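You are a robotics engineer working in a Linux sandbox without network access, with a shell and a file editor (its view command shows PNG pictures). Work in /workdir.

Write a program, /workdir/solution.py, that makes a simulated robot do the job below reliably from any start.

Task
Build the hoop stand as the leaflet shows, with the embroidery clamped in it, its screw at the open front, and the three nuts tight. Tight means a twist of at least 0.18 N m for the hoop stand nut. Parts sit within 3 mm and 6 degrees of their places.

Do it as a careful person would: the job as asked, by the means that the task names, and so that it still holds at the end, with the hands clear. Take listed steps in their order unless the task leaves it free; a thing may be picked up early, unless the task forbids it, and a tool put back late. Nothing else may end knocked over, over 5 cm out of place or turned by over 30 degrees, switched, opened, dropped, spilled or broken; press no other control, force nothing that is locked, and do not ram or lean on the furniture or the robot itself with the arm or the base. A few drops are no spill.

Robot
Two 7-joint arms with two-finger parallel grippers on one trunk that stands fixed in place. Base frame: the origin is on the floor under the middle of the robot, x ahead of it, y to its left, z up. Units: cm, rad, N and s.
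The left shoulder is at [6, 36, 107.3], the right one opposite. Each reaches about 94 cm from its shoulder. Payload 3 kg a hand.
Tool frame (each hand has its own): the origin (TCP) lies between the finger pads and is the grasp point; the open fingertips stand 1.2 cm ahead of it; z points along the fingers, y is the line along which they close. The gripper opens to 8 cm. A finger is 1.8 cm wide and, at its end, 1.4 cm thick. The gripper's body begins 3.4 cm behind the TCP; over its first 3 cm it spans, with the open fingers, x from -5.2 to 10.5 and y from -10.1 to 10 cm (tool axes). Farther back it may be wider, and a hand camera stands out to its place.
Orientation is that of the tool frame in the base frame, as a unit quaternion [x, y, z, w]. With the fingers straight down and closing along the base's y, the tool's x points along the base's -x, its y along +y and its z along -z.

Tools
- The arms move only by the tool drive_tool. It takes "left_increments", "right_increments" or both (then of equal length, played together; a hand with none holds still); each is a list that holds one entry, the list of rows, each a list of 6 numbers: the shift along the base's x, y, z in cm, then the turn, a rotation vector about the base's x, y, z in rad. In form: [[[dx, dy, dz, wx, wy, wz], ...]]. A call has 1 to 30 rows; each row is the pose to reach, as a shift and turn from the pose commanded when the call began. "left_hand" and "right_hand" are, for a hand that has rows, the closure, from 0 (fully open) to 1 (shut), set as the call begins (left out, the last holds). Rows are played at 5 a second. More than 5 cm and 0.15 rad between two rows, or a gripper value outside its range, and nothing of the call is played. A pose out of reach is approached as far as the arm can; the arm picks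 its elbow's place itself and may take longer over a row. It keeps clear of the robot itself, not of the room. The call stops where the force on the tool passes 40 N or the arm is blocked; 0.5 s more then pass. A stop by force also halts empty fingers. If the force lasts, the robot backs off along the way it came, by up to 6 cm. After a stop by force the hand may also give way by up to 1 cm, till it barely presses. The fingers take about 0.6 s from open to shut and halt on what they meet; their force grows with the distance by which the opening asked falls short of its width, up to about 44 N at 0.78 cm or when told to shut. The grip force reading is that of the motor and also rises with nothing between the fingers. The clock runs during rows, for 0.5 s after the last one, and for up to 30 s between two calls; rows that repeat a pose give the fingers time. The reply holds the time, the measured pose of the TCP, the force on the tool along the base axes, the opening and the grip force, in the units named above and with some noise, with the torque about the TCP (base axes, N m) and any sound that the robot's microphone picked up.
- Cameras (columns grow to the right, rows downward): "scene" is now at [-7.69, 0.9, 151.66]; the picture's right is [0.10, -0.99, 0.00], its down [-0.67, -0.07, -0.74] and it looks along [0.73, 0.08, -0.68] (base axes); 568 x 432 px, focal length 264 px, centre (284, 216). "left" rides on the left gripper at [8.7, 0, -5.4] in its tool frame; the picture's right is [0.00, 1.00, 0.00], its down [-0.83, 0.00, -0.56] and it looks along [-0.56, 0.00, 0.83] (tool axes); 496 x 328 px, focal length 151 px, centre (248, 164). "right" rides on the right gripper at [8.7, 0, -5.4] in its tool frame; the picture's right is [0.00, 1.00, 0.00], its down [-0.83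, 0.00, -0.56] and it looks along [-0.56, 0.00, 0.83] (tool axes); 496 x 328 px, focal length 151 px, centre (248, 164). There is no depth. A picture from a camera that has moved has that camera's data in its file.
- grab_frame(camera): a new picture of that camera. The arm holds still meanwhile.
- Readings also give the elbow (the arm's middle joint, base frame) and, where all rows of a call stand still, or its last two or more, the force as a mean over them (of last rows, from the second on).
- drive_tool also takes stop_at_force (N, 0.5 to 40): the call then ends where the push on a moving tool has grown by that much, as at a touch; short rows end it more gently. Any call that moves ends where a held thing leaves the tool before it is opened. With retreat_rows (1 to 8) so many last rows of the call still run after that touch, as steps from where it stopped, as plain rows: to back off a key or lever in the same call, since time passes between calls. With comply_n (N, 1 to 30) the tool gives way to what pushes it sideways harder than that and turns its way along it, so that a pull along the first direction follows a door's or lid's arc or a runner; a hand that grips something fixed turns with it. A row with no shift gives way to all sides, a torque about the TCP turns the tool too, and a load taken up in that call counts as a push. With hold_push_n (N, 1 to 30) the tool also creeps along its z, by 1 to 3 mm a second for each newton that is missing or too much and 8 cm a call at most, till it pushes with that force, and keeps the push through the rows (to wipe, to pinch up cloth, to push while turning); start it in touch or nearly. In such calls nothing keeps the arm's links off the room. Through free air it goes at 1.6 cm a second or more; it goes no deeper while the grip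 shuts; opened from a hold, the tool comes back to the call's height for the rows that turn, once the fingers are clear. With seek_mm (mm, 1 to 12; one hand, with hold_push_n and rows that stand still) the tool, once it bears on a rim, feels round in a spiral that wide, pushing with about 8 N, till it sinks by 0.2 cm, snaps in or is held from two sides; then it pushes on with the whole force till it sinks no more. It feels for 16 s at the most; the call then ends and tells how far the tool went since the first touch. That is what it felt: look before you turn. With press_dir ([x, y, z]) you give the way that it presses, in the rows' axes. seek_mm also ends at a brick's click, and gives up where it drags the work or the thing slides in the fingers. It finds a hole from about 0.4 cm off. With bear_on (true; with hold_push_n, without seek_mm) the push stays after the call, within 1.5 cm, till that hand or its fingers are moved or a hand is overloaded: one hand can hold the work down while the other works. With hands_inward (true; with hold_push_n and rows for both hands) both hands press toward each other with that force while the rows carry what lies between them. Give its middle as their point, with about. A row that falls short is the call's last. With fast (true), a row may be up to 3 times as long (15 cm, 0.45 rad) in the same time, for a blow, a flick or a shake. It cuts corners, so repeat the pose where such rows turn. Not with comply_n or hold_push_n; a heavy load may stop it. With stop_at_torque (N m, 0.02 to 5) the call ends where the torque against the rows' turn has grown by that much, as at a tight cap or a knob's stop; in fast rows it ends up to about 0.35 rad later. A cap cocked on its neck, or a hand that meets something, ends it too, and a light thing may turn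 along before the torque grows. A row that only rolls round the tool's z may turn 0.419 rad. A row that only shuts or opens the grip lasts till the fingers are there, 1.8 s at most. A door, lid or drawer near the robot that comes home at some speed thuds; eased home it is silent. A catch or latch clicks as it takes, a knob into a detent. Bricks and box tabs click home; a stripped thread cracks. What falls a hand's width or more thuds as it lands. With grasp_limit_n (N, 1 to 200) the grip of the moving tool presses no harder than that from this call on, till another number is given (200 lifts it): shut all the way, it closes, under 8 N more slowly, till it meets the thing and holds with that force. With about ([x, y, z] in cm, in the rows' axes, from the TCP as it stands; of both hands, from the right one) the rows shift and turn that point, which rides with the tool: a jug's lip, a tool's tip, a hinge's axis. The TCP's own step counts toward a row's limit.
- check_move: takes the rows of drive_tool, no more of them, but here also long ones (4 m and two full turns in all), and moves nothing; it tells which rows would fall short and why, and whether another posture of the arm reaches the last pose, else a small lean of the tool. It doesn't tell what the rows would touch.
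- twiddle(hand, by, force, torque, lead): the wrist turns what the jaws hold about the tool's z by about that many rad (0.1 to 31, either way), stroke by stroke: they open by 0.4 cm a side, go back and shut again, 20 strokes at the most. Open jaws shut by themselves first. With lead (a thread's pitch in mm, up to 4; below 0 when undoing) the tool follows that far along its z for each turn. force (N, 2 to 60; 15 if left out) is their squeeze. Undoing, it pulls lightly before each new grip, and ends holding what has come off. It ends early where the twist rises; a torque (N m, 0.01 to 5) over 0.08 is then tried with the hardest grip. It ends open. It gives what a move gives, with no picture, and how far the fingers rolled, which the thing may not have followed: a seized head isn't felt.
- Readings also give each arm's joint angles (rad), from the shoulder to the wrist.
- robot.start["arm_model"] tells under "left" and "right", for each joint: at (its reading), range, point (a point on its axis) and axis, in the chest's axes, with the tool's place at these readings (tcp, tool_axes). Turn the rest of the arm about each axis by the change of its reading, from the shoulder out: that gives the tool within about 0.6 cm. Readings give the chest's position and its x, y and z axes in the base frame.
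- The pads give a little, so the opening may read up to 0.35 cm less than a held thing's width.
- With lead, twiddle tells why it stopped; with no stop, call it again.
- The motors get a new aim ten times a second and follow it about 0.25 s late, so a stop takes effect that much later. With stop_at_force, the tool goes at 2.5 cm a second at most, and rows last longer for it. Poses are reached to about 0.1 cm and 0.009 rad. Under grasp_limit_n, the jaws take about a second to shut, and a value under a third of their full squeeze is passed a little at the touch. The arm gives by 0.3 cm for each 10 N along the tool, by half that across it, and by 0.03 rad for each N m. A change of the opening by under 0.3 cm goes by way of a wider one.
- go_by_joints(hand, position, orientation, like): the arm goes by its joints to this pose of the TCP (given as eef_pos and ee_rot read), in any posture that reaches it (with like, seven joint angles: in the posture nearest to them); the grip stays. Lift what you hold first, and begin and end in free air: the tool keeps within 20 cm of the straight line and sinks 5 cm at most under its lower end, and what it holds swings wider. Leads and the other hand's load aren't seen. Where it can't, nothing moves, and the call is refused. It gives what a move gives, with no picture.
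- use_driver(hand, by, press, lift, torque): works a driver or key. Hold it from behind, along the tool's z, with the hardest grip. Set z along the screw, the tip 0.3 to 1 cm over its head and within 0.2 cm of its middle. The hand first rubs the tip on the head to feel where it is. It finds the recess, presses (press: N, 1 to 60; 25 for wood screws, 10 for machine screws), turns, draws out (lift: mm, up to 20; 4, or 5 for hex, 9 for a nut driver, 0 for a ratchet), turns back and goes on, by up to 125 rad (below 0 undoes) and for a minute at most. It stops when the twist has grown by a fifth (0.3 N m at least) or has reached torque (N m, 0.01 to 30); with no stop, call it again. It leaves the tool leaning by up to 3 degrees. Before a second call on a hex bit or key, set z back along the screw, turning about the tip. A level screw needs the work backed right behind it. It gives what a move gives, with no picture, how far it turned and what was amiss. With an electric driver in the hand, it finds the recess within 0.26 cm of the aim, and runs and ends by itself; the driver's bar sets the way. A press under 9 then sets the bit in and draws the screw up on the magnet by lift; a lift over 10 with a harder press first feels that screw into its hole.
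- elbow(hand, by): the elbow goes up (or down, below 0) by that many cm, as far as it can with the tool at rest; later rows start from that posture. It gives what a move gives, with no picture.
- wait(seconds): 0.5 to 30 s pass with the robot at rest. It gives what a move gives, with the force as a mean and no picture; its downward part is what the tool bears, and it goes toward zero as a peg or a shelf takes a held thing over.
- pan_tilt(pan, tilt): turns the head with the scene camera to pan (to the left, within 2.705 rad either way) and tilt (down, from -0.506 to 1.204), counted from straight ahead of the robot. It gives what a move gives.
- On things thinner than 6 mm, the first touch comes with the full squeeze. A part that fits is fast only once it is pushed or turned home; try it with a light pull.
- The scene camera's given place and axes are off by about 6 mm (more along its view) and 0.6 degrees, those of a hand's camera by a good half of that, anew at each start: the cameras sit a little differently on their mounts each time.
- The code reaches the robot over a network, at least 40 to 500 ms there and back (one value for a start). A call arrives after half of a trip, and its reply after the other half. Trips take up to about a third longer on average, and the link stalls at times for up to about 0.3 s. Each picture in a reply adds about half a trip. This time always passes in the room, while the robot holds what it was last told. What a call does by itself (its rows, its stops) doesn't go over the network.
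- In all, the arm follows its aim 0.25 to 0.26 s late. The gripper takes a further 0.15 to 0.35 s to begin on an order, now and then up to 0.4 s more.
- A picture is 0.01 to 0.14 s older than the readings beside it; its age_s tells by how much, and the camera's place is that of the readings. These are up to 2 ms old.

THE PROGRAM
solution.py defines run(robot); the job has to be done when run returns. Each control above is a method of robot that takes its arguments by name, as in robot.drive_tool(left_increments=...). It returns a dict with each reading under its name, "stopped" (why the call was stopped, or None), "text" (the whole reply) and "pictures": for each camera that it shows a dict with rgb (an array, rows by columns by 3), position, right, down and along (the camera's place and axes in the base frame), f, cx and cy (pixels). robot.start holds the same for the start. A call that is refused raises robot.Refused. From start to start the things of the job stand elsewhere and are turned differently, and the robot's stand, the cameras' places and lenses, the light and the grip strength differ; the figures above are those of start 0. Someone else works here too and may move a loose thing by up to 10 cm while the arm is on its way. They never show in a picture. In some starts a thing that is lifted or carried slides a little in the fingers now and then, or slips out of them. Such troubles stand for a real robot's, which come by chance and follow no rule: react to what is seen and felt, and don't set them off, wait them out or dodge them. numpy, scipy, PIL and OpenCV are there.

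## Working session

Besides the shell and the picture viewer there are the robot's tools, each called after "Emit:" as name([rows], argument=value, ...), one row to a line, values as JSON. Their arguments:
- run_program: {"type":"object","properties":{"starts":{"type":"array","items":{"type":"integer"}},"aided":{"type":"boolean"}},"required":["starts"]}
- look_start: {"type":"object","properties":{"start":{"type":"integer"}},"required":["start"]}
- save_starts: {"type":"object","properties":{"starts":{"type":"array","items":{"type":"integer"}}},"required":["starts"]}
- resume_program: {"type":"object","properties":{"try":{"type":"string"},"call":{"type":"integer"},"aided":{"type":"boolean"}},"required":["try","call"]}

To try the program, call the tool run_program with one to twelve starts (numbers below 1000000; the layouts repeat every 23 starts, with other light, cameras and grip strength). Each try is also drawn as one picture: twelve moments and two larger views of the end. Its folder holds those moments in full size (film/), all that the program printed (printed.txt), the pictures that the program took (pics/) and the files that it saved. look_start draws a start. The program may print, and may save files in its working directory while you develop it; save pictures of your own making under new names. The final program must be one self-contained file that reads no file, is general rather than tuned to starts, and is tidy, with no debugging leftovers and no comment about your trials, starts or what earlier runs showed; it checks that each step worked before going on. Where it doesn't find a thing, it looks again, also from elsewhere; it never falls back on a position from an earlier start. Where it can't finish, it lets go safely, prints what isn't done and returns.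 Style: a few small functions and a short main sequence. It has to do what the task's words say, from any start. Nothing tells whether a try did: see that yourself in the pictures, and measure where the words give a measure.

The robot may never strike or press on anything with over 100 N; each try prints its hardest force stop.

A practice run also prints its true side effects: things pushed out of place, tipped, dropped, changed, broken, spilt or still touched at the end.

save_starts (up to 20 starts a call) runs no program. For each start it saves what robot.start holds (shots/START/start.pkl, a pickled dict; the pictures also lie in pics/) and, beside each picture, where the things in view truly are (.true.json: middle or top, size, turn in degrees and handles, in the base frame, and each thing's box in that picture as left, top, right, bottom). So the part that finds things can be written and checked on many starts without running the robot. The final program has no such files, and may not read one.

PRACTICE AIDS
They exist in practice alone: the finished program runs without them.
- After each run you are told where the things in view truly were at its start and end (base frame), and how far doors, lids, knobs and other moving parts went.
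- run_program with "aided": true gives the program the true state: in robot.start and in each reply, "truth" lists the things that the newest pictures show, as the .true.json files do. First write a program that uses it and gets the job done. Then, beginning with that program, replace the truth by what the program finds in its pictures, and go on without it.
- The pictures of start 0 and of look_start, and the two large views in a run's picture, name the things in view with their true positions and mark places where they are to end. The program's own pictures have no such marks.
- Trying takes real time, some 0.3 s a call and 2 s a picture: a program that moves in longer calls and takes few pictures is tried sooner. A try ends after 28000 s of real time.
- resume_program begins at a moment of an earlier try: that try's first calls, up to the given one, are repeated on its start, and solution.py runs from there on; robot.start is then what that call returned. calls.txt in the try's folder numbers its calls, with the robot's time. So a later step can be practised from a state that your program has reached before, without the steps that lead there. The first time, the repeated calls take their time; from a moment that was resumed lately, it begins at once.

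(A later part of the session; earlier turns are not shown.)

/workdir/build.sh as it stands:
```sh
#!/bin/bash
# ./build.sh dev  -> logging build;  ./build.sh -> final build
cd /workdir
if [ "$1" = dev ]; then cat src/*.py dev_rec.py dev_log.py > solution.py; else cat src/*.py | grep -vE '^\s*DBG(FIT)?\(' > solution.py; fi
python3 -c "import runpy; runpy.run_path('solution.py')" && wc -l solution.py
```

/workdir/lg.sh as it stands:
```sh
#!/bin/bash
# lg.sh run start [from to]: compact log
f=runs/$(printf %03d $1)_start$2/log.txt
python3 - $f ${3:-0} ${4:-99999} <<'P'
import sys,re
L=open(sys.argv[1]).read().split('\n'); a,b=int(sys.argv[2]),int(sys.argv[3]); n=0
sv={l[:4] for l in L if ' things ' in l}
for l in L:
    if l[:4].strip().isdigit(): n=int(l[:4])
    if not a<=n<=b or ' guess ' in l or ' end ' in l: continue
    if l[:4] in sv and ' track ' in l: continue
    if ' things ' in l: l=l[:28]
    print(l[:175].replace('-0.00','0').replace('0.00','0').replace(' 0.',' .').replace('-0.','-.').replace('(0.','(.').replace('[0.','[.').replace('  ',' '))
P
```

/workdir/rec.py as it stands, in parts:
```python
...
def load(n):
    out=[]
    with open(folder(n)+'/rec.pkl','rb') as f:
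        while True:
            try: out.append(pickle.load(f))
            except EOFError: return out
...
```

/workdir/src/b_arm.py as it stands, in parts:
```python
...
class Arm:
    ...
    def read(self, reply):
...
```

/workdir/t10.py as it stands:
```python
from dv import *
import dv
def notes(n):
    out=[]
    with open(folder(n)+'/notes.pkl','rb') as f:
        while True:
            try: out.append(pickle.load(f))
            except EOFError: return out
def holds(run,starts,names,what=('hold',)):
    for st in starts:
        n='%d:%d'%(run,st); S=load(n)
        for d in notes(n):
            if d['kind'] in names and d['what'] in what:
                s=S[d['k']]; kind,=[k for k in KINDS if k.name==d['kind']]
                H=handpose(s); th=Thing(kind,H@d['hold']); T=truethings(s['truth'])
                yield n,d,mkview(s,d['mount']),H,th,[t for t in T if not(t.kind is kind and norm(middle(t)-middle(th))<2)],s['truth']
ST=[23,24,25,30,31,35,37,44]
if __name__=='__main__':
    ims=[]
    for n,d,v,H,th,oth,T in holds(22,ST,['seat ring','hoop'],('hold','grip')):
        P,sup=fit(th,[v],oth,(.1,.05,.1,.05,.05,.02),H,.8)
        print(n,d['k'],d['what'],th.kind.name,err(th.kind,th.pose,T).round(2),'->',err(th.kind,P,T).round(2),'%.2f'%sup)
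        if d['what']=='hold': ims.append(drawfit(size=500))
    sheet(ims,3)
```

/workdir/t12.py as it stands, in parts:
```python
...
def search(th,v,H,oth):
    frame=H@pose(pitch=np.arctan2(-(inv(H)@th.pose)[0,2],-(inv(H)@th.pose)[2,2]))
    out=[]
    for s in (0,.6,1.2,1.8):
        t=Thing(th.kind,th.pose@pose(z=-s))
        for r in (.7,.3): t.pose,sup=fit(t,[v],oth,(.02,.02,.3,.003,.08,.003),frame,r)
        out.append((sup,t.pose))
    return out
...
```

```bash
cd /workdir; grep -n " step " runs/030_start64/log.txt | cut -c1-100 | tail -12; cat dev_log.py; cat mkres.py; cat dev_rec.py
```

```text
231: 343   782s p98 step nut [-6.47 -7.62 13.80] -----------
242: 365   825s p104 step nut [-6.47 7.62 13.80] -----------
253: 387   867s p110 step hoop [0.00 0.00 0.00] -----------
325: 705  1599s p118 step nut [0.00 0.00 0.00] -----------
353: 766  1721s p134 step hoop [0.00 0.00 0.00] -----------
358: 779  1751s p136 step nut [0.00 0.00 0.00] -----------
388: 848  1883s p152 step hoop [0.00 0.00 0.00] -----------
393: 861  1913s p154 step nut [0.00 0.00 0.00] -----------
421: 922  2036s p170 step hoop [0.00 0.00 0.00] -----------
426: 935  2065s p172 step nut [0.00 0.00 0.00] -----------
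459:1007  2200s p188 step hoop [0.00 0.00 0.00] -----------
464:1020  2230s p190 step nut [0.00 0.00 0.00] -----------


np.set_printoptions(suppress=True, precision=2, linewidth=200)
NAMES={'base':'stand base','pin':'pin','purple reel':'purple','blue reel':'blue','leg':'leg','seat ring':'ring','hoop':'beaded','disc':'disc','nut':'stand nut'}
def true_pose(kind,t):
    y=np.radians(t['yaw']+90); c=np.array(t['centre'],float)
    c[:2]+=np.array([np.cos(y),np.sin(y)])*{'seat ring':-.95,'hoop':.6}.get(kind.name,0)
    return pose(*c,y)
def err(kind,P,T):
    best=None
    for t in T:
        if NAMES[kind.name] not in t['name']: continue
        Q=true_pose(kind,t); d=moved(P,np.array([[0,0,kind.height/2]]))[0]-Q[:3,3]
        e=np.r_[d,np.degrees(wrapped(heading(P[:2,0])-heading(Q[:2,0]),2*np.pi/kind.folds)) if kind.folds else 0,np.degrees(np.arccos(min(1,P[2,2])))-t['tilt']]
        if best is None or norm(d)<norm(best[:3]): best=e
    return best if best is not None else np.full(5,99.)
REC=[]
def DBGFIT(l): pass
def _f(v): return '['+' '.join('%.2f'%x for x in v)+']'
def _e(kind,P):
    e=err(kind,P,REC[0].truth); return '' if e[0]==99 else 'err(%.2f %.2f %.2f y%.0f t%.0f)'%tuple(e)
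def _rel(kind,slot):
    T=REC[0].truth; b=[t for t in T if 'stand base' in t['name']]
    if not b: return ''
    e=err(kind,true_pose(BASE,b[0])@pose(z=-1)@slot,T); return 'TRUE-rel(%.2f %.2f %.2f y%.0f t%.0f)'%tuple(-e)
def DBG(what,*a):
    try: _DBG(what,*a)
    except Exception as e: print('   0 LOGFAIL',what,repr(e)[:100])
def _DBG(what,*a):
    R=REC[0]; h='%4d %5.0fs p%d %s'%(R.n,R.last['t'],R.k-1,what)
    if what in('track','guess'): print(h,a[0].kind.name,_f(a[1][:3,3]),'moved %.2f'%distance(a[0].pose,a[1]),'sup %.2f'%a[2],'lying'*int(lies(a[1])),_e(a[0].kind,a[1]))
    elif what=='things': print(h,len(a[0].things),'; '.join('%s %s'%(t.kind.name[:4],np.round(t.pose[:3,3],1)) for t in a[0].things if t.slot is None))
    elif what=='plan': print(h,a[0].name,_f(a[0].coordinates(a[1])),_f(a[0].coordinates(a[2])),'%.2f'%a[3])
    elif what=='held':
        if a[1]=='gripped' and R.truth: a[0].look(); R.note(dict(what='grip',k=R.k-1,kind=a[0].load.kind.name,hold=a[0].hold,mount=a[0].mount))
        print(h,a[1],a[0].load.kind.name,'w',a[0].width,_e(a[0].load.kind,a[0].pose@a[0].hold),'elbow',a[0].elbow.round(),'settle',getattr(R,'st','')); R.st=''
    elif what=='hold':
        d=inv(a[0].pose)@a[1]@inv(a[0].hold); k=a[0].load.kind
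        print(h,k.name,'sup %.2f -> %.2f'%a[2:4],'shift',_f(d[:3,3]),'rot',_f(np.degrees(Rotation.from_matrix(d[:3,:3]).as_rotvec())),'old',_e(k,a[0].pose@a[0].hold),'new',_e(k,a[1]))
        R.note(dict(what='hold',k=R.k-1,kind=k.name,hold=a[0].hold,mount=a[0].mount))
    elif what in('over','down'): print(h,a[0].load.kind.name,_f((a[0].pose@a[0].hold-a[1])[:3,3]),'f',a[0].force,'w',a[0].width,_rel(a[0].load.kind,inv(a[2].base.pose)@a[1]),getattr(R,'st','')); R.st=''
    elif what=='placed': print(h,a[0].kind.name,'seen',_f((a[0].pose-a[1])[:3,3]),_rel(a[0].kind,inv(a[2].base.pose)@a[1]))
    elif what=='step': print(h,a[0].name,_f(a[1][:3,3]),'-----------'); R.tag=a[0].name; R.note(dict(what='state',kind='',n=R.n,state=([(t.kind.name,t.pose,t.slot,t.twist) for t in a[2].things],[(m.mount,m.load and (m.load.kind.name,m.load.pose),m.hold) for m in a[2].arms])))
    elif what=='stroke':
        T=R.truth; n=min([t for t in T if 'stand nut' in t['name']],key=lambda t:norm(t['centre']-a[0].pose[:3,3]),default=None)
        print(h,'%.2f'%a[1],_f(a[0].pose[:3,3]),'twist',a[0].twist,'f',a[0].force,'w',a[0].width,n and (n['centre'],n['yaw']),_rel(HOOP,pose(*RING_CENTRE,10.97)),'STOP'*bool(a[2]),getattr(R,'st','')); R.st=''
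    elif what=='gone':
        if a[2]>.08 and a[3]<50*a[0].kind.width: print(h,a[0].kind.name,_f(a[1:]))
    elif what=='settle': R.st=getattr(R,'st','')+' %.0f'%(100*norm(a[0]))
    elif what=='end':
        R.grab_frame(camera='scene') if R.truth else 0
        for kind,slot in STEPS: print(h,kind.name,_rel(kind,slot))
        print(h,[l for l in R.last['text'].split('\n') if 'so far' in l])
    else: print(h,*a)
_run=run
def run(robot):
    import sys,traceback
    REC.append(Recorder(robot)); out=sys.stdout; sys.stdout=open('log.txt','w',buffering=1)
    try: _run(REC[0])
    except Exception: traceback.print_exc(file=sys.stdout)
    finally:
        sys.stdout.close(); sys.stdout=out
        print(''.join(l for l in open('log.txt') if not l[:4].strip().isdigit())[-300:])
# mkres.py run:start n  -> dev solution.py that resumes from the state noted at call n
import sys,os,pickle
from t10 import notes
st,=[d['state'] for d in notes(sys.argv[1]) if d['what']=='state' and d['n']==int(sys.argv[2])][-1:]
os.system('./build.sh dev')
open('solution.py','a').write('''
_st=_pickle.loads(%r); _survey=Job.survey
def _first(s):
    K={k.name:k for k in KINDS+[BOARD]}; Job.survey=_survey
    s.things=[Thing(K[t[0]],*t[1:]) for t in _st[0]]; s.base=s.things[1]
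    for a,(m,l,h) in zip(s.arms,_st[1]): a.mount=m; a.load=l and Thing(K[l[0]],l[1]); a.hold=h
Job.survey=_first
'''%pickle.dumps(st))


import pickle as _pickle
class Recorder:
    def __init__(s, robot):
        s._r = robot; s.start = robot.start; s.Refused = robot.Refused; s.n = 0; s.st = ''; s.tag = ''; s.last = robot.start; s.truth = robot.start.get('truth', [])
        s.f = open('rec.pkl', 'wb'); s.k = 0; s.g = open('notes.pkl', 'wb'); s.seen = set()
    def note(s, d): _pickle.dump(d, s.g); s.g.flush()
    def __getattr__(s, name):
        fn = getattr(s._r, name)
        def call(**kw):
            s.n += 1
            if s.last['t'] > 2700 or s.n > 1700: raise TimeoutError('dev cap')
            r = fn(**kw)
            if 'truth' in r: s.truth = r['truth']
            if 'left_width' in r: s.last = r
            for l in r['text'].split('\n'):
                if ('sound' in l or 'heard' in l or 'hardest' in l or 'stops so far' in l) and (l not in s.seen or 'so far' not in l): s.seen.add(l); print('%4d NOTE' % s.n, l[:160])
            if r.get('stopped') and name == 'drive_tool' and 'as was asked' not in r['stopped']: print('%4d STOP' % s.n, str(r['stopped'])[:130])
            if name == 'grab_frame':
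                c = kw['camera']
                _pickle.dump(dict(k=s.k, n=s.n, tag=s.tag, cam=c, pic=r['pictures'][c], truth=r.get('truth'), last={k: v for k, v in s.last.items() if k.startswith(c) or k == 't'}), s.f); s.f.flush(); s.k += 1
            return r
        return call
```

```bash
cd /workdir; ./lg.sh 30 64 695 925
```

```text
 698 1585s p118 stroke 2.62 [71.01 9.93 89.75] twist .01 f [ .4 .3 -.6] w 2.46 ([71.0, 9.9, 88.9], -14.0) TRUE-rel(.07 .06 -.07 y1 t-0) 
 703 STOP stopped in row 5 (left hand): the torque grew by the amount asked; the commanded pose is now the measured one
 703 1595s p118 stroke 2.62 [71.08 9.88 89.71] twist -.06 f [-1.2 .3 -.5] w 2.47 ([71.1, 9.9, 88.9], -44.0) TRUE-rel(.17 .06 -.07 y1 t-0) STOP 
 705 1599s p118 step nut [0 0 0] -----------
 705 1599s p118 strokes left [71.08 9.89 90.33 1.05 .  . ] 2.617993877991494
 707 1602s p119 track base [77.45 2.19 75.03] moved .03 sup .90 err(.05 -.01 .03 y0 t0)
 714 1616s p120 stroke .20 [71.11 9.91 89.71] twist .02 f [.2 .4 2.6] w 2.48 ([71.1, 9.9, 88.9], -55.0) TRUE-rel(.07 .07 -.07 y2 t-0) 
 715 1618s p120 stroke .40 [71.12 9.93 89.70] twist .03 f [-1.3 .6 3.7] w 2.48 ([71.1, 9.9, 88.9], -67.0) TRUE-rel(.07 .06 -.07 y1 t-0) 
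 716 1620s p120 stroke .60 [71.13 9.94 89.70] twist .08 f [-3.3 .4 3.9] w 2.48 ([71.1, 9.9, 88.9], -78.0) TRUE-rel(.07 .06 -.07 y1 t-0) 
 717 1622s p120 stroke .77 [71.11 9.93 89.70] twist .08 f [.1 .5 2.9] w 2.48 ([71.1, 9.9, 88.9], -88.0) TRUE-rel(.07 .06 -.07 y1 t-0) 
 718 1624s p120 stroke .94 [71.08 9.93 89.69] twist .15 f [2. .7 4.4] w 2.48 ([71.0, 9.9, 88.9], -97.0) TRUE-rel(.07 .06 -.07 y1 t-0) 
 719 1625s p120 stroke 1.04 [71.12 9.93 89.66] twist .17 f [-1.1 2.1 4.4] w 2.5 ([71.1, 9.9, 88.9], -98.0) TRUE-rel(.07 .06 -.07 y1 t-0) 
 720 1627s p120 stroke 1.12 [71.07 9.92 89.63] twist .11 f [-.5 .  4.7] w 2.52 ([71.0, 9.9, 88.9], -99.0) TRUE-rel(.07 .06 -.07 y1 t-0) 
 721 1628s p120 stroke 1.26 [71.12 9.89 89.59] twist .08 f [-.7 2.9 3.1] w 2.52 ([71.0, 9.9, 88.9], -99.0) TRUE-rel(.07 .06 -.07 y1 t-0) 
 722 1630s p120 stroke 1.43 [71.20 9.85 89.56] twist .09 f [-.3 .5 2.3] w 2.47 ([71.0, 9.9, 88.9], -99.0) TRUE-rel(.07 .06 -.07 y1 t-0) 
 723 1632s p120 stroke 1.59 [71.11 9.90 89.54] twist .18 f [ .6 -2.1 3. ] w 2.52 ([71.0, 9.9, 88.9], -99.0) TRUE-rel(.07 .06 -.07 y1 t-0) 
 724 1634s p120 stroke 1.66 [71.11 9.89 89.54] twist .13 f [-.3 .  3.8] w 2.53 ([71.0, 9.9, 88.9], -100.0) TRUE-rel(.07 .06 -.07 y1 t-0) 
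 725 1635s p120 stroke 1.78 [71.10 9.91 89.54] twist .07 f [-1.3 -1.7 4.3] w 2.54 ([71.1, 9.9, 88.9], -100.0) TRUE-rel(.07 .06 -.07 y1 t-0) 
 726 1637s p120 stroke 1.96 [71.08 9.89 89.54] twist .04 f [ .3 -.2 2.9] w 2.51 ([71.0, 9.9, 88.9], -100.0) TRUE-rel(.07 .06 -.07 y1 t-0) 
 727 1639s p120 stroke 2.16 [71.08 9.95 89.55] twist .15 f [-2.8 .  .6] w 2.53 ([71.1, 9.9, 88.9], -100.0) TRUE-rel(.07 .06 -.07 y1 t-0) 
 728 1640s p120 stroke 2.26 [71.09 9.93 89.56] twist .11 f [-.7 -.1 -.6] w 2.53 ([71.1, 9.9, 88.9], -101.0) TRUE-rel(.07 .06 -.07 y1 t-0) 
 729 1642s p120 stroke 2.40 [71.07 9.95 89.56] twist .1 f [.8 . .3] w 2.49 ([71.1, 9.9, 88.9], -101.0) TRUE-rel(.07 .06 -.07 y1 t-0) 
 730 1644s p120 stroke 2.55 [71.07 9.95 89.56] twist .13 f [-.2 .3 1.1] w 2.46 ([71.1, 9.9, 88.9], -101.0) TRUE-rel(.07 .06 -.07 y1 t-0) 
 731 1646s p120 stroke 2.62 [71.08 9.92 89.56] twist .18 f [-.8 .1 .8] w 2.48 ([71.1, 9.9, 88.9], -101.0) TRUE-rel(.07 .06 -.07 y1 t-0) 
Looking again: a nut does not get tight
 739 1666s p122 elbow left [ 29. 33. 131.] [ 28. 31. 131.]
 742 1671s p123 elbow left [ 28. 38. 131.] [ 28. 36. 132.]
 745 1677s p124 elbow left [ 30. 33. 129.] [ 29. 31. 130.]
 766 1721s p134 things 17 b
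 766 1721s p134 step hoop [0 0 0] -----------
 766 1721s p134 strokes left [71.1  9.89 89.72 1.05 .  . ] 2.617993877991494
 770 1733s p135 track base [77.47 2.20 75.00] moved .06 sup .74 err(.07 0 0 y0 t0)
 777 STOP stopped in row 2 (left hand): the torque grew by the amount asked; the commanded pose is now the measured one
 777 1746s p136 stroke 2.62 [71.11 9.90 89.73] twist .06 f [. 1.5 .5] w 2.5 ([71.1, 9.9, 88.9], -101.0) TRUE-rel(.07 .06 -.07 y1 t-0) STOP 
 779 1751s p136 step nut [0 0 0] -----------
 779 1751s p136 strokes left [71.13 9.93 89.72 1.05 .  . ] 2.617993877991494
 781 1755s p137 track base [77.53 2.13 75.00] moved .09 sup .80 err(.03 -.07 0 y0 t0)
 788 1768s p138 stroke .19 [71.20 9.77 89.76] twist .12 f [-1.5 1.4 3.5] w 2.54 ([71.2, 9.9, 88.9], -102.0) TRUE-rel(.07 .16 -.07 y1 t-0) 
 789 1770s p138 stroke .32 [71.20 9.80 89.72] twist .05 f [-2.3 1.5 4.3] w 2.5 ([71.2, 9.9, 88.9], -102.0) TRUE-rel(.07 .16 -.07 y1 t-0) 
 794 1776s p138 feel [.11, .12, .09, .06]
 794 1776s p138 stroke .52 [71.23 9.92 89.70] twist .06 f [ 1.7 -1.  2.6] w 2.51 ([71.2, 9.9, 88.9], -102.0) TRUE-rel(.07 .06 -.07 y1 t-0) 
 795 1778s p138 stroke .71 [71.15 9.88 89.62] twist .15 f [1.6 .1 4.6] w 2.53 ([71.2, 9.9, 88.9], -103.0) TRUE-rel(.07 .06 -.07 y1 t-0) 
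 796 1780s p138 stroke .81 [71.23 9.91 89.59] twist .11 f [-1.8 .8 4.9] w 2.52 ([71.2, 9.9, 88.9], -103.0) TRUE-rel(.07 .06 -.07 y1 t-0) 
 797 1782s p138 stroke .95 [71.21 9.89 89.57] twist .04 f [. 3.8 3.3] w 2.47 ([71.2, 9.9, 88.9], -103.0) TRUE-rel(.07 .16 -.07 y1 t-0) 
 798 1784s p138 stroke 1.15 [71.30 9.87 89.56] twist .16 f [.8 2.1 3.8] w 2.52 ([71.2, 9.9, 88.9], -103.0) TRUE-rel(.07 .16 -.07 y1 t-0) 
 799 1785s p138 stroke 1.24 [71.32 9.87 89.56] twist .1 f [-1.1 -.1 3. ] w 2.55 ([71.2, 9.9, 88.9], -103.0) TRUE-rel(.07 .16 -.07 y1 t-0) 
 800 1787s p138 stroke 1.39 [71.20 9.87 89.55] twist .07 f [1.2 1.9 3.1] w 2.48 ([71.2, 9.9, 88.9], -104.0) TRUE-rel(.07 .16 -.07 y1 t-0) 
 801 1789s p138 stroke 1.57 [71.17 9.89 89.55] twist .16 f [1.1 2.4 3.2] w 2.48 ([71.2, 9.9, 88.9], -104.0) TRUE-rel(.07 .06 -.07 y1 t-0) 
 806 1795s p138 feel [.16, .1, .14, .11]
 806 1795s p138 stroke 1.66 [71.18 9.89 89.55] twist .11 f [.3 4. 3.4] w 2.46 ([71.2, 9.9, 88.9], -104.0) TRUE-rel(.07 .06 -.07 y1 t-0) 
 807 1797s p138 stroke 1.80 [71.23 9.85 89.55] twist .14 f [.3 1.5 3.3] w 2.53 ([71.2, 9.9, 88.9], -105.0) TRUE-rel(.07 .06 -.07 y1 t-0) 
 808 1798s p138 stroke 1.91 [71.16 9.95 89.55] twist .07 f [.6 2.1 3.7] w 2.53 ([71.2, 9.9, 88.9], -105.0) TRUE-rel(.07 .06 -.07 y1 t-0) 
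 809 1800s p138 stroke 2.09 [71.13 9.92 89.55] twist .11 f [1. 4.7 2.1] w 2.49 ([71.2, 9.8, 88.9], -104.0) TRUE-rel(.07 .06 -.07 y1 t-0) 
 810 1802s p138 stroke 2.23 [71.17 9.84 89.58] twist .13 f [2. 2.2 2.1] w 2.51 ([71.2, 9.8, 88.9], -105.0) TRUE-rel(.07 .06 -.07 y1 t-0) 
 811 1804s p138 stroke 2.35 [71.17 9.77 89.56] twist .1 f [3.1 1.2 2. ] w 2.5 ([71.2, 9.8, 88.9], -105.0) TRUE-rel(.07 .06 -.07 y1 t-0) 
 812 1805s p138 stroke 2.50 [71.18 9.73 89.54] twist .06 f [ 1.5 -.9 4.6] w 2.52 ([71.2, 9.8, 88.9], -105.0) TRUE-rel(.07 .06 -.07 y1 t-0) 
 813 1807s p138 stroke 2.62 [71.18 9.81 89.54] twist .13 f [1.4 .3 4.9] w 2.46 ([71.2, 9.8, 88.9], -105.0) TRUE-rel(.07 .06 -.07 y1 t-0) 
Looking again: a nut does not get tight
 823 1833s p141 elbow left [ 28. 39. 131.] [ 26. 32. 132.]
 840 1870s p148 elbow right [ 29. -37. 131.] [ 28. -35. 131.]
 843 1876s p149 elbow right [ 31. -32. 128.] [ 30. -30. 128.]
 848 1883s p152 things 17 b
 848 1883s p152 step hoop [0 0 0] -----------
 848 1883s p152 strokes left [71.22 9.78 89.72 1.05 .  . ] 2.617993877991494
 852 1895s p153 track base [77.58 2.09 75.00] moved .06 sup .74 err(.08 -.01 0 y0 t0)
 859 STOP stopped in row 2 (left hand): the torque grew by the amount asked; the commanded pose is now the measured one
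 859 1908s p154 stroke 2.62 [71.18 9.82 89.77] twist .1 f [-.1 1.3 .4] w 2.49 ([71.2, 9.8, 88.9], -105.0) TRUE-rel(.07 .06 -.07 y1 t-0) STOP 
 861 1913s p154 step nut [0 0 0] -----------
 861 1913s p154 strokes left [71.24 9.82 89.72 1.05 .  . ] 2.617993877991494
 863 1917s p155 track base [77.57 2.06 75.00] moved .03 sup .88 err(.07 -.04 0 y-0 t0)
 870 1931s p156 stroke .20 [71.22 9.83 89.69] twist .15 f [-3.1 1.3 .4] w 2.53 ([71.3, 9.9, 88.9], -106.0) TRUE-rel(.07 .16 -.07 y1 t-0) 
 871 1932s p156 stroke .30 [71.20 9.85 89.67] twist .1 f [. .6 1.6] w 2.52 ([71.3, 9.9, 88.9], -106.0) TRUE-rel(.07 .16 -.07 y1 t-0) 
 872 1934s p156 stroke .45 [71.24 9.85 89.63] twist -.01 f [-3.8 2.8 3.2] w 2.51 ([71.3, 9.9, 88.9], -106.0) TRUE-rel(.07 .16 -.07 y1 t-0) 
 873 1936s p156 stroke .65 [71.25 9.87 89.61] twist .14 f [-2.8 1.  .4] w 2.49 ([71.3, 9.9, 88.9], -106.0) TRUE-rel(.07 .16 -.07 y1 t-0) 
 874 1938s p156 stroke .76 [71.31 9.88 89.63] twist .14 f [-3.2 3.8 .9] w 2.53 ([71.3, 9.9, 88.9], -107.0) TRUE-rel(.07 .06 -.07 y1 t-0) 
 875 1939s p156 stroke .87 [71.29 9.85 89.65] twist .1 f [-1.3 5.4 2.4] w 2.53 ([71.4, 9.9, 89.0], -107.0) TRUE-rel(.17 .06 -.07 y1 t-0) 
 876 1941s p156 stroke 1.02 [71.25 9.83 89.65] twist .04 f [-3.1 4.8 1.3] w 2.49 ([71.4, 9.8, 89.0], -107.0) TRUE-rel(.17 .06 -.07 y1 t-0) 
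 877 1943s p156 stroke 1.22 [71.35 9.82 89.64] twist .17 f [-2.3 3.3 2.1] w 2.51 ([71.4, 9.8, 89.0], -107.0) TRUE-rel(.17 .06 -.07 y1 t-0) 
 878 1945s p156 stroke 1.30 [71.33 9.82 89.64] twist .14 f [.8 3.8 1.6] w 2.54 ([71.4, 9.8, 89.0], -107.0) TRUE-rel(.17 .06 -.07 y1 t-0) 
 879 1946s p156 stroke 1.41 [71.33 9.82 89.62] twist .09 f [-.5 5.3 3.6] w 2.54 ([71.4, 9.8, 89.0], -107.0) TRUE-rel(.17 .06 -.07 y1 t-0) 
 880 1948s p156 stroke 1.57 [71.30 9.77 89.61] twist .03 f [-.4 6.  4.4] w 2.47 ([71.3, 9.8, 89.0], -107.0) TRUE-rel(.07 .06 -.07 y1 t-0) 
 881 1950s p156 stroke 1.77 [71.29 9.81 89.60] twist .1 f [2.1 4.1 2.8] w 2.53 ([71.3, 9.8, 88.9], -107.0) TRUE-rel(.07 .06 -.07 y1 t-0) 
 882 1952s p156 stroke 1.92 [71.27 9.78 89.59] twist .11 f [3.4 2.1 3.1] w 2.53 ([71.2, 9.8, 88.9], -107.0) TRUE-rel(.07 .06 -.07 y1 t-0) 
 883 1954s p156 stroke 2.06 [71.23 9.67 89.54] twist .02 f [1.9 5.5 3.2] w 2.49 ([71.2, 9.8, 88.9], -107.0) TRUE-rel(.07 .06 -.07 y1 t-0) 
 884 1956s p156 stroke 2.26 [71.19 9.65 89.54] twist .13 f [1.9 2.7 3.2] w 2.51 ([71.1, 9.8, 88.9], -108.0) TRUE-rel(.07 .07 -.07 y2 t-0) 
 885 1957s p156 stroke 2.38 [71.16 9.70 89.54] twist .16 f [2. .9 3.5] w 2.54 ([71.1, 9.8, 88.9], -108.0) TRUE-rel(.07 .06 -.07 y1 t-0) 
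 886 1959s p156 stroke 2.47 [71.15 9.74 89.55] twist .06 f [-.5 -.1 2.2] w 2.54 ([71.1, 9.8, 88.9], -108.0) TRUE-rel(.07 .06 -.07 y1 t-0) 
 887 1960s p156 stroke 2.62 [71.17 9.69 89.54] twist .02 f [ .3 -.3 4.6] w 2.45 ([71.2, 9.8, 88.9], -108.0) TRUE-rel(.07 .06 -.07 y1 t-0) 
Looking again: a nut does not get tight
 899 1990s p160 elbow left [ 30. 35. 129.] [ 30. 33. 129.]
 914 2022s p166 elbow right [ 29. -37. 131.] [ 29. -35. 131.]
 917 2028s p167 elbow right [ 31. -31. 128.] [ 30. -29. 128.]
 922 2036s p170 things 17 b
 922 2036s p170 step hoop [0 0 0] -----------
 922 2036s p170 strokes left [71.2  9.73 89.72 1.05 .  . ] 2.617993877991494
```

```bash
cd /workdir; for s in 49 50 52 55 57 59 60 61 62 64 66; do python3 - $s <<'P'
import sys,re,pickle,numpy as np
s=sys.argv[1]
L=open(f'runs/030_start{s}/log.txt').read().split('\n')
i=[k for k,l in enumerate(L) if 'step nut [0.00' in l][0]
out=[]
for l in L[i:]:
    if l.startswith('Looking'): out.append('|'+l[15:]); break
    if ' strokes ' in l: out.append('\n  '+l[18:70]+'\n   ')
    m=re.search(r'stroke (\S+) .*twist (\S+) .* w (\S+) .*\], (\S+)\)',l)
    if m: out.append('%s:%d'%(m[1].lstrip('0'),round(100*float(m[2]))))
    if ' feel ' in l: out.append('(%d)'%round(100*np.mean(eval(l.split('feel')[1]))))
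f=open(f'runs/030_start{s}/rec.pkl','rb'); g=[]
try:
    while 1:
        d=pickle.load(f); g.append((d['cam'],d['last'][d['cam']+'_grip_force']))
except EOFError: pass
print(s,{c:max(x for k,x in g if k==c) for c in('left','right')} if 0 else [max(x for k,x in g if k==c) for c in('left','right')],' '.join(out))
P
done 2>&1 | grep -v -e Traceback -e File
```

```text
49 [33.8, 33.5] 
  trokes right [ 70.98 -12.06  90.29   1.31   0.     0
    .20:9 .36:3 .56:8 .73:-5 (10) .93:8 (12) 1.10:9 (11) 1.26:7 1.44:13 1.56:3 (11) 1.76:10 1.91:11 2.05:6 (12) 2.24:9 2.40:15 2.50:10 2.62:7 |a nut does not get tight
50 [38.8, 38.4] 
  trokes left [71.31 10.15 90.31  1.05  0.    0.  ] 2.
    .20:7 .38:14 .49:13 .61:18 (14) .68:11 .82:15 .92:15 1.02:5 (14) 1.22:14 (13) 1.33:13 1.45:17 1.53:12 1.66:11 (15) 1.80:14 (15) 1.91:11 2.05:17 2.13:5 (16) 2.33:13 (16) 2.45:12 2.58:13 |a nut does not get tight
KeyError: 'scene_grip_force'
55 [35.4, 35.5] 
  trokes right [70.78 -9.88 90.31  1.57  0.    0.  ] 2
    .20:5 .40:9 (10) .56:10 (9) .71:8 (15) .88:9 (17) 1.04:13 1.16:11 1.30:7 (16) 1.48:10 (15) 1.63:13 (12) 1.75:17 1.83:14 (13) 1.94:10 (15) 2.09:12 (16) 2.22:9 2.38:13 2.50:18 (18) 2.57:24 |a nut does not get tight
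57 [33.3, 33.4] 
  trokes left [70.96 12.42 90.3   1.31  0.    0.  ] 2.
    .20:10 .35:14 .46:14 (11) .57:8 .74:18 (11) .81:10 .96:17 1.04:9 (15) 1.20:13 (13) 1.32:11 1.46:16 1.55:10 (14) 1.70:16 (12) 1.79:10 1.94:17 2.02:16 2.11:10 (16) 2.26:14 (14) 2.37:15 (15) 2.47:13 2.59:18 |a nut does not get tight
KeyError: 'scene_grip_force'
60 [43.2, 43.8] 
  trokes right [ 75.02 -19.55  90.3    1.31   0.     0
    .20:9 .36:16 .45:15 .55:6 (9) .74:7 (12) .92:10 (16) 1.07:10 (15) 1.22:14 (12) 1.33:16 1.42:15 1.52:15 (18) 1.62:15 (18) 1.72:13 (18) 1.84:14 1.95:9 (15) 2.11:16 (20) 2.20:17 (21) 2.28:20 (20) 2.33:14 (14) 2.44:13 2.56:16 2.62:5 |a nut does not get tight
KeyError: 'scene_grip_force'
62 [34.6, 34.3] 
  trokes left [71.12 10.2  90.3   1.05  0.    0.  ] 2.
    .20:8 .37:6 .56:9 .72:14 .83:18 (10) .90:10 (9) 1.05:7 (16) 1.23:11 (15) 1.37:12 1.50:16 1.59:11 (16) 1.73:15 (21) 1.83:14 (14) 1.94:14 2.05:15 2.15:10 (18) 2.30:14 (20) 2.41:19 (16) 2.47:11 (14) 2.61:10 |a nut does not get tight
KeyError: 'scene_grip_force'
KeyError: 'scene_grip_force'
```

```bash
cd /workdir; ls runs | grep -E "^01[3-7]"; ls runs/015*; tail -30 runs/015*/printed.txt | cut -c1-200; tail -22 runs/015*/calls.txt | cut -c1-250
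```

```text
013_start5
014_start5
015_start5
016_start5
017_start100
calls.txt
film
film.png
pics
printed.txt
shots.pkl
solution.py
   ([71.0, -3.5, 88.9], -158.0, 0) -94.0 -90.0 -2.433
t t 622.2 p [71.03 -3.51 89.74] f [ 0.9  0.6 -0.1] tq [-0.04 -0.02  0.  ] w 2.44 37.6 
   ([71.0, -3.5, 88.9], -164.0, 0) -94.0 -90.0 -2.539
t t 623.8 p [71.03 -3.5  89.73] f [ 0.9 -0.3 -0.3] tq [ 0.   -0.01  0.07] w 2.44 37.9 
   ([71.0, -3.5, 88.9], -169.0, 0) -94.0 -90.0 -2.636
t t 625.4 p [71.01 -3.52 89.73] f [0.3 0.4 0.2] tq [-0.02  0.04  0.13] w 2.44 38.3 
   ([71.0, -3.5, 88.9], -174.0, 0) -94.0 -90.0 -2.737
t t 626.9 p [71.02 -3.51 89.73] f [ 0.3 -0.7 -0.5] tq [-0.02  0.    0.11] w 2.44 38.3 
   ([71.0, -3.5, 88.9], -179.0, 0) -94.0 -90.0 -2.836
t t 628.5 p [71.03 -3.5  89.73] f [ 1.4 -3.4 -0.3] tq [-0.07 -0.03  0.1 ] w 2.44 38.2 
   ([71.0, -3.5, 88.9], 176.0, 0) -94.0 -90.0 -2.933
t t 630.1 p [71.01 -3.48 89.73] f [ 0.3 -0.3  0.3] tq [-0.01  0.04  0.21] w 2.44 37.7 
   ([70.9, -3.5, 88.9], 172.0, 0) -94.0 -90.0 -3.031
t t 631.6 p [71.01 -3.5  89.73] f [ 0.7 -0.6 -0.6] tq [-0.03  0.02  0.25] w 2.44 37.9 
   ([70.9, -3.5, 88.9], 167.0, 0) -95.0 -90.0 -3.128
t t 633.3 p [71.02 -3.54 89.73] f [-0.1 -0.4 -0.4] tq [ 0.01 -0.03  0.33] w 2.44 38.5 
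   ([70.9, -3.5, 88.9], 162.0, 0) -95.0 -90.0 3.054
t t 634.8 p [70.94 -3.42 89.71] f [-2.2  1.   0.7] tq [0.03 0.04 0.34] w 2.44 37.6 
   ([70.8, -3.4, 88.9], 158.0, 0) -96.0 -91.0 2.957
t t 636.5 p [71.01 -3.55 89.71] f [-0.2  1.5  1.1] tq [ 0.03 -0.01  0.31] w 2.49 38.1 
   ([70.8, -3.5, 88.9], 156.0, 1) -96.0 -91.0 2.855
t t 638.1 p [71.01 -3.5  89.71] f [0.1 0.5 0.3] tq [0.07 0.04 0.28] w 2.48 38.3 
   ([70.8, -3.4, 88.9], 156.0, 0) -96.0 -91.0 2.753
t t 639.8 p [71.01 -3.47 89.69] f [ 0.7  0.7 -0.5] tq [0.02 0.03 0.16] w 2.52 37.8 
   ([70.7, -3.3, 88.9], 156.0, 0) -95.0 -91.0 2.649
t t 641.5 p [71.01 -3.46 89.69] f [-0.2  0.4 -0.3] tq [-0.04  0.02  0.06] w 2.47 38.1 
   ([70.8, -3.3, 88.9], 157.0, 0) -95.0 -91.0 2.547
t t 643.1 p [71.   -3.49 89.69] f [ 0.5 -0.4 -0.3] tq [0.01 0.03 0.25] w 2.46 37.8 
   ([70.8, -3.3, 88.9], 156.0, 0) -96.0 -91.0 2.452
([70.8, -3.3, 88.9], 157.0, 0)
268 615.9 s drive_tool
269 617.4 s drive_tool
270 619.0 s drive_tool
271 620.6 s drive_tool
272 622.2 s drive_tool
273 623.8 s drive_tool
274 625.4 s drive_tool
275 626.9 s drive_tool
276 628.5 s drive_tool
277 630.1 s drive_tool
278 631.6 s drive_tool
279 633.3 s drive_tool
280 634.8 s drive_tool
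281 636.5 s drive_tool
282 638.1 s drive_tool
283 639.8 s drive_tool
284 641.5 s drive_tool
285 643.1 s drive_tool
286 644.5 s drive_tool
287 645.4 s drive_tool
288 646.8 s drive_tool
289 647.0 s grab_frame
```

```bash
cd /workdir; ./lg.sh 30 54 | cut -c1-160 | grep -v " elbow left\| elbow right" | head -90; grep "step nut .0.00" runs/030_start57/log.txt | head -1; python3 - <<'P'
import pickle
f=open('/workdir/runs/030_start57/rec.pkl','rb')
try:
    while 1: d=pickle.load(f)
except EOFError: pass
for t in d['truth']:
    if 'nut' in t['name'] : print(t)
P
```

```text
 20  39s p8 cal 596 .014 [ .06 .22 .  .01 .  -. ]
 36  78s p15 cal 889 081 [-.55 -.03 -.07 -.  .01 -.01]
 36  78s p15 things 17 bo
 36  78s p15 slide [222.98 222.98 222.98] [-2.  .5 . ]
 42  125s p16 track base [83.81 -2.70 75.00] moved .01 sup .90 err(-.09 0 0 y-0 t0)
 45  131s p17 track base [83.83 -2.67 75.00] moved .03 sup .91 err(-.07 .03 0 y-0 t0)
 52  151s p19 track base [81.87 -2.08 74.99] moved .10 sup .98 err(-.13 -.08 -.01 y0 t0)
 52  151s p19 step pin [6.70 9.00 .50] -----------
 52  151s p19 plan left [70.43 -21.76 80.19 -3.67 .75 0] [89.12 6.48 80.69 -2.94 .75 0] .94
 58  172s p20 track pin [70.43 -21.77 75.00] moved .01 sup .62 err(-.07 -.07 0 y0 t0)
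 62  180s p20 held gripped pin w .53 err(-.03 -.01 .01 y0 t0) elbow [ 32. 17. 110.] settle 
 64  184s p21 held lifted pin w .53 err(-.06 .04 .07 y0 t0) elbow [ 31. 17. 118.] settle 
 67  191s p22 track base [81.97 -2.10 74.99] moved .10 sup .93 err(-.03 -.10 -.01 y0 t0)
 68  191s p23 hold pin sup 0 -> 0 shift [0 0 0] rot [0 0 0] old err(-.04 .01 .01 y0 t0) new err(-.04 .01 .01 y0 t0)
 69  193s p23 over pin [.09 .08 4.11] f [ .3 -.1 -.3] w .53 TRUE-rel(-.01 .09 4.10 y-0 t-0) 
 71  199s p23 down pin [.05 -.12 1.55] f [-.6 .  .2] w .53 TRUE-rel(-.01 -.21 1.50 y-0 t-0) 
 73  203s p23 over pin [-.07 -.04 4.00] f [ .9 -.2 -.4] w .53 TRUE-rel(-.11 -.11 4.00 y-0 t-0) 
 75  209s p23 down pin [.02 -.05 1.56] f [.4 .9 .2] w .53 TRUE-rel(-.02 -.10 1.50 y-0 t-0) 
 77  213s p23 over pin [0 .13 4.10] f [-.3 .2 .6] w .53 TRUE-rel(-.01 .09 4.10 y-0 t-0) 
 79  219s p23 down pin [.09 -.04 1.53] f [.1 .6 .2] w .53 TRUE-rel(0 -.02 1.50 y-0 t-0) 
 81  223s p23 over pin [-.20 -.06 2.02] f [ .1 -.2 -.7] w .53 TRUE-rel(-.31 -.11 2.00 y-0 t-0) 
 82  226s p23 down pin [-.01 -.08 1.53] f [ .2 .5 -.3] w .53 TRUE-rel(-.05 -.08 1.50 y-0 t-0) 
 84  228s p23 over pin [.04 0 1.94] f [-.1 -.5 .5] w .53 TRUE-rel(-.01 -.01 1.90 y-0 t-0) 
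 85  233s p23 down pin [.04 .05 .07] f [ .1 -1.1 .2] w .53 TRUE-rel(-.01 -.01 .10 y-0 t-0) 
 88  237s p24 track pin [89.61 6.48 75.49] moved .36 sup .39 err(.31 -.02 -.01 y0 t0)
 88  237s p24 placed pin seen [.04 .05 0] TRUE-rel(-.01 -.01 0 y-0 t-0)
Looking again: the pin is not in its place
 121  314s p38 things 17 bo
 121  314s p38 slide [221.01 221.01 221.01] None
 121  314s p38 step pin [6.70 9.00 .50] -----------
 121  314s p38 plan left [89.19 6.42 82.15 -2.88 .90 0] [89.14 6.49 80.66 -2.94 .90 0] .74
 121  314s p38 plan right [70.42 -25.72 80.20 .79 -.60 0] [88.02 -11.47 80.71 .20 -.60 0] 1.80
 121  314s p38 plan right [70.42 -25.72 80.20 .79 -.60 0] [88.02 -11.47 80.71 .20 -.60 0] 1.80
 121  314s p38 plan left [89.19 6.42 82.15 -2.88 .90 0] [89.14 6.49 80.66 -2.94 .90 0] .74
 121  314s p38 plan right [70.42 -25.72 80.20 .79 -.60 0] [88.02 -11.47 80.71 .20 -.60 0] 1.80
 121  314s p38 plan right [70.42 -25.72 80.20 .79 -.60 0] [88.02 -11.47 80.71 .20 -.60 0] 1.80
 121  314s p38 plan left [89.19 6.42 82.15 -2.88 .90 0] [89.14 6.49 80.66 -2.94 .90 0] .74
 126  360s p39 track pin [89.21 6.43 77.00] moved .02 sup .26 err(-.09 -.07 1.50 y0 t0)
Looking again: the pin is not where it was
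 159  437s p53 things 17 bo
 159  437s p53 slide [221.04 221.04 221.04] None
 159  437s p53 step pin [6.70 9.00 .50] -----------
 159  437s p53 plan left [89.21 6.43 82.15 -2.88 .90 0] [89.15 6.47 80.65 -2.94 .90 0] .73
 159  437s p53 plan right [70.41 -25.73 80.20 .79 -.60 0] [88.03 -11.49 80.70 .20 -.60 0] 1.80
 159  437s p53 plan right [70.41 -25.73 80.20 .79 -.60 0] [88.03 -11.49 80.70 .20 -.60 0] 1.80
 159  437s p53 plan left [89.21 6.43 82.15 -2.88 .90 0] [89.15 6.47 80.65 -2.94 .90 0] .73
 159  437s p53 plan right [70.41 -25.73 80.20 .79 -.60 0] [88.03 -11.49 80.70 .20 -.60 0] 1.80
 159  437s p53 plan right [70.41 -25.73 80.20 .79 -.60 0] [88.03 -11.49 80.70 .20 -.60 0] 1.80
 159  437s p53 plan left [89.21 6.43 82.15 -2.88 .90 0] [89.15 6.47 80.65 -2.94 .90 0] .73
 164  483s p54 track pin [89.22 6.42 77.00] moved .01 sup .26 err(-.08 -.08 1.50 y0 t0)
Looking again: the pin is not where it was
 196  558s p68 things 17 bo
 196  558s p68 slide [221.01 221.01 221.01] None
 196  558s p68 step pin [6.70 9.00 .50] -----------
 196  558s p68 plan left [89.19 6.43 82.15 -2.88 .90 0] [89.14 6.49 80.66 -2.94 .90 0] .75
 196  558s p68 plan right [70.43 -25.71 80.20 .79 -.60 0] [88.03 -11.48 80.70 .20 -.60 0] 1.80
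 196  558s p68 plan right [70.43 -25.71 80.20 .79 -.60 0] [88.03 -11.48 80.70 .20 -.60 0] 1.80
 196  558s p68 plan left [89.19 6.43 82.15 -2.88 .90 0] [89.14 6.49 80.66 -2.94 .90 0] .75
 196  558s p68 plan right [70.43 -25.71 80.20 .79 -.60 0] [88.03 -11.48 80.70 .20 -.60 0] 1.80
 196  558s p68 plan right [70.43 -25.71 80.20 .79 -.60 0] [88.03 -11.48 80.70 .20 -.60 0] 1.80
 196  558s p68 plan left [89.19 6.43 82.15 -2.88 .90 0] [89.14 6.49 80.66 -2.94 .90 0] .75
 201  603s p69 track pin [89.22 6.47 77.00] moved .05 sup .20 err(-.08 -.03 1.50 y0 t0)
Looking again: the pin is not where it was
 234  680s p83 things 17 bo
 234  680s p83 slide [221.02 221.02 221.02] None
 234  680s p83 step pin [6.70 9.00 .50] -----------
 234  680s p83 plan left [89.20 6.44 82.15 -2.88 .90 0] [89.14 6.50 80.65 -2.94 .90 0] .74
 234  680s p83 plan right [70.44 -25.73 80.20 .79 -.60 0] [88.03 -11.47 80.70 .20 -.60 0] 1.80
 234  680s p83 plan right [70.44 -25.73 80.20 .79 -.60 0] [88.03 -11.47 80.70 .20 -.60 0] 1.80
 234  680s p83 plan left [89.20 6.44 82.15 -2.88 .90 0] [89.14 6.50 80.65 -2.94 .90 0] .74
 234  680s p83 plan right [70.44 -25.73 80.20 .79 -.60 0] [88.03 -11.47 80.70 .20 -.60 0] 1.80
 234  680s p83 plan right [70.44 -25.73 80.20 .79 -.60 0] [88.03 -11.47 80.70 .20 -.60 0] 1.80
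 234  680s p83 plan left [89.20 6.44 82.15 -2.88 .90 0] [89.14 6.50 80.65 -2.94 .90 0] .74
 239  725s p84 track pin [89.23 6.44 77.00] moved .03 sup .23 err(-.07 -.06 1.50 y0 t0)
Looking again: the pin is not where it was
Not done: a pin is not built in; a pin is not built in; a purple reel is not built in; a blue reel is not built in; a leg is not built in; a leg is not built in

 778  1786s p138 step nut [0.00 0.00 0.00] -----------
{'name': 'walnut leg', 'centre': [70.9, 12.7, 82.3], 'size': [2.0, 2.0, 13.3], 'yaw': -96.0, 'tilt': 0, 'foot_top_z': [75.7, 89.0]}
{'name': 'walnut leg', 'centre': [70.5, -2.6, 82.3], 'size': [2.0, 2.0, 13.3], 'yaw': -94.0, 'tilt': 0, 'foot_top_z': [75.7, 89.0]}
{'name': 'walnut leg', 'centre': [83.9, 4.7, 82.3], 'size': [2.0, 2.0, 13.3], 'yaw': 176.0, 'tilt': 0, 'foot_top_z': [75.7, 89.0]}
{'name': 'walnut clamp disc', 'centre': [70.9, 12.6, 87.8], 'size': [3.6, 3.6, 0.9], 'yaw': -76.0, 'tilt': 0, 'foot_top_z': [87.3, 88.2]}
{'name': 'walnut clamp disc', 'centre': [70.5, -2.6, 87.8], 'size': [3.6, 3.6, 0.9], 'yaw': -105.0, 'tilt': 0, 'foot_top_z': [87.3, 88.2]}
{'name': 'walnut clamp disc', 'centre': [83.8, 4.7, 87.8], 'size': [3.6, 3.6, 0.9], 'yaw': -76.0, 'tilt': 0, 'foot_top_z': [87.3, 88.2]}
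{'name': 'hoop stand nut', 'centre': [70.9, 12.7, 88.9], 'size': [2.6, 2.6, 1.4], 'yaw': -117.0, 'tilt': 0, 'foot_top_z': [88.2, 89.6]}
{'name': 'hoop stand nut', 'centre': [83.9, 4.7, 88.9], 'size': [2.6, 2.6, 1.4], 'yaw': -133.0, 'tilt': 0, 'foot_top_z': [88.2, 89.6]}
{'name': 'hoop stand nut', 'centre': [70.5, -2.6, 88.9], 'size': [2.6, 2.6, 1.4], 'yaw': -97.0, 'tilt': 0, 'foot_top_z': [88.2, 89.6]}
```

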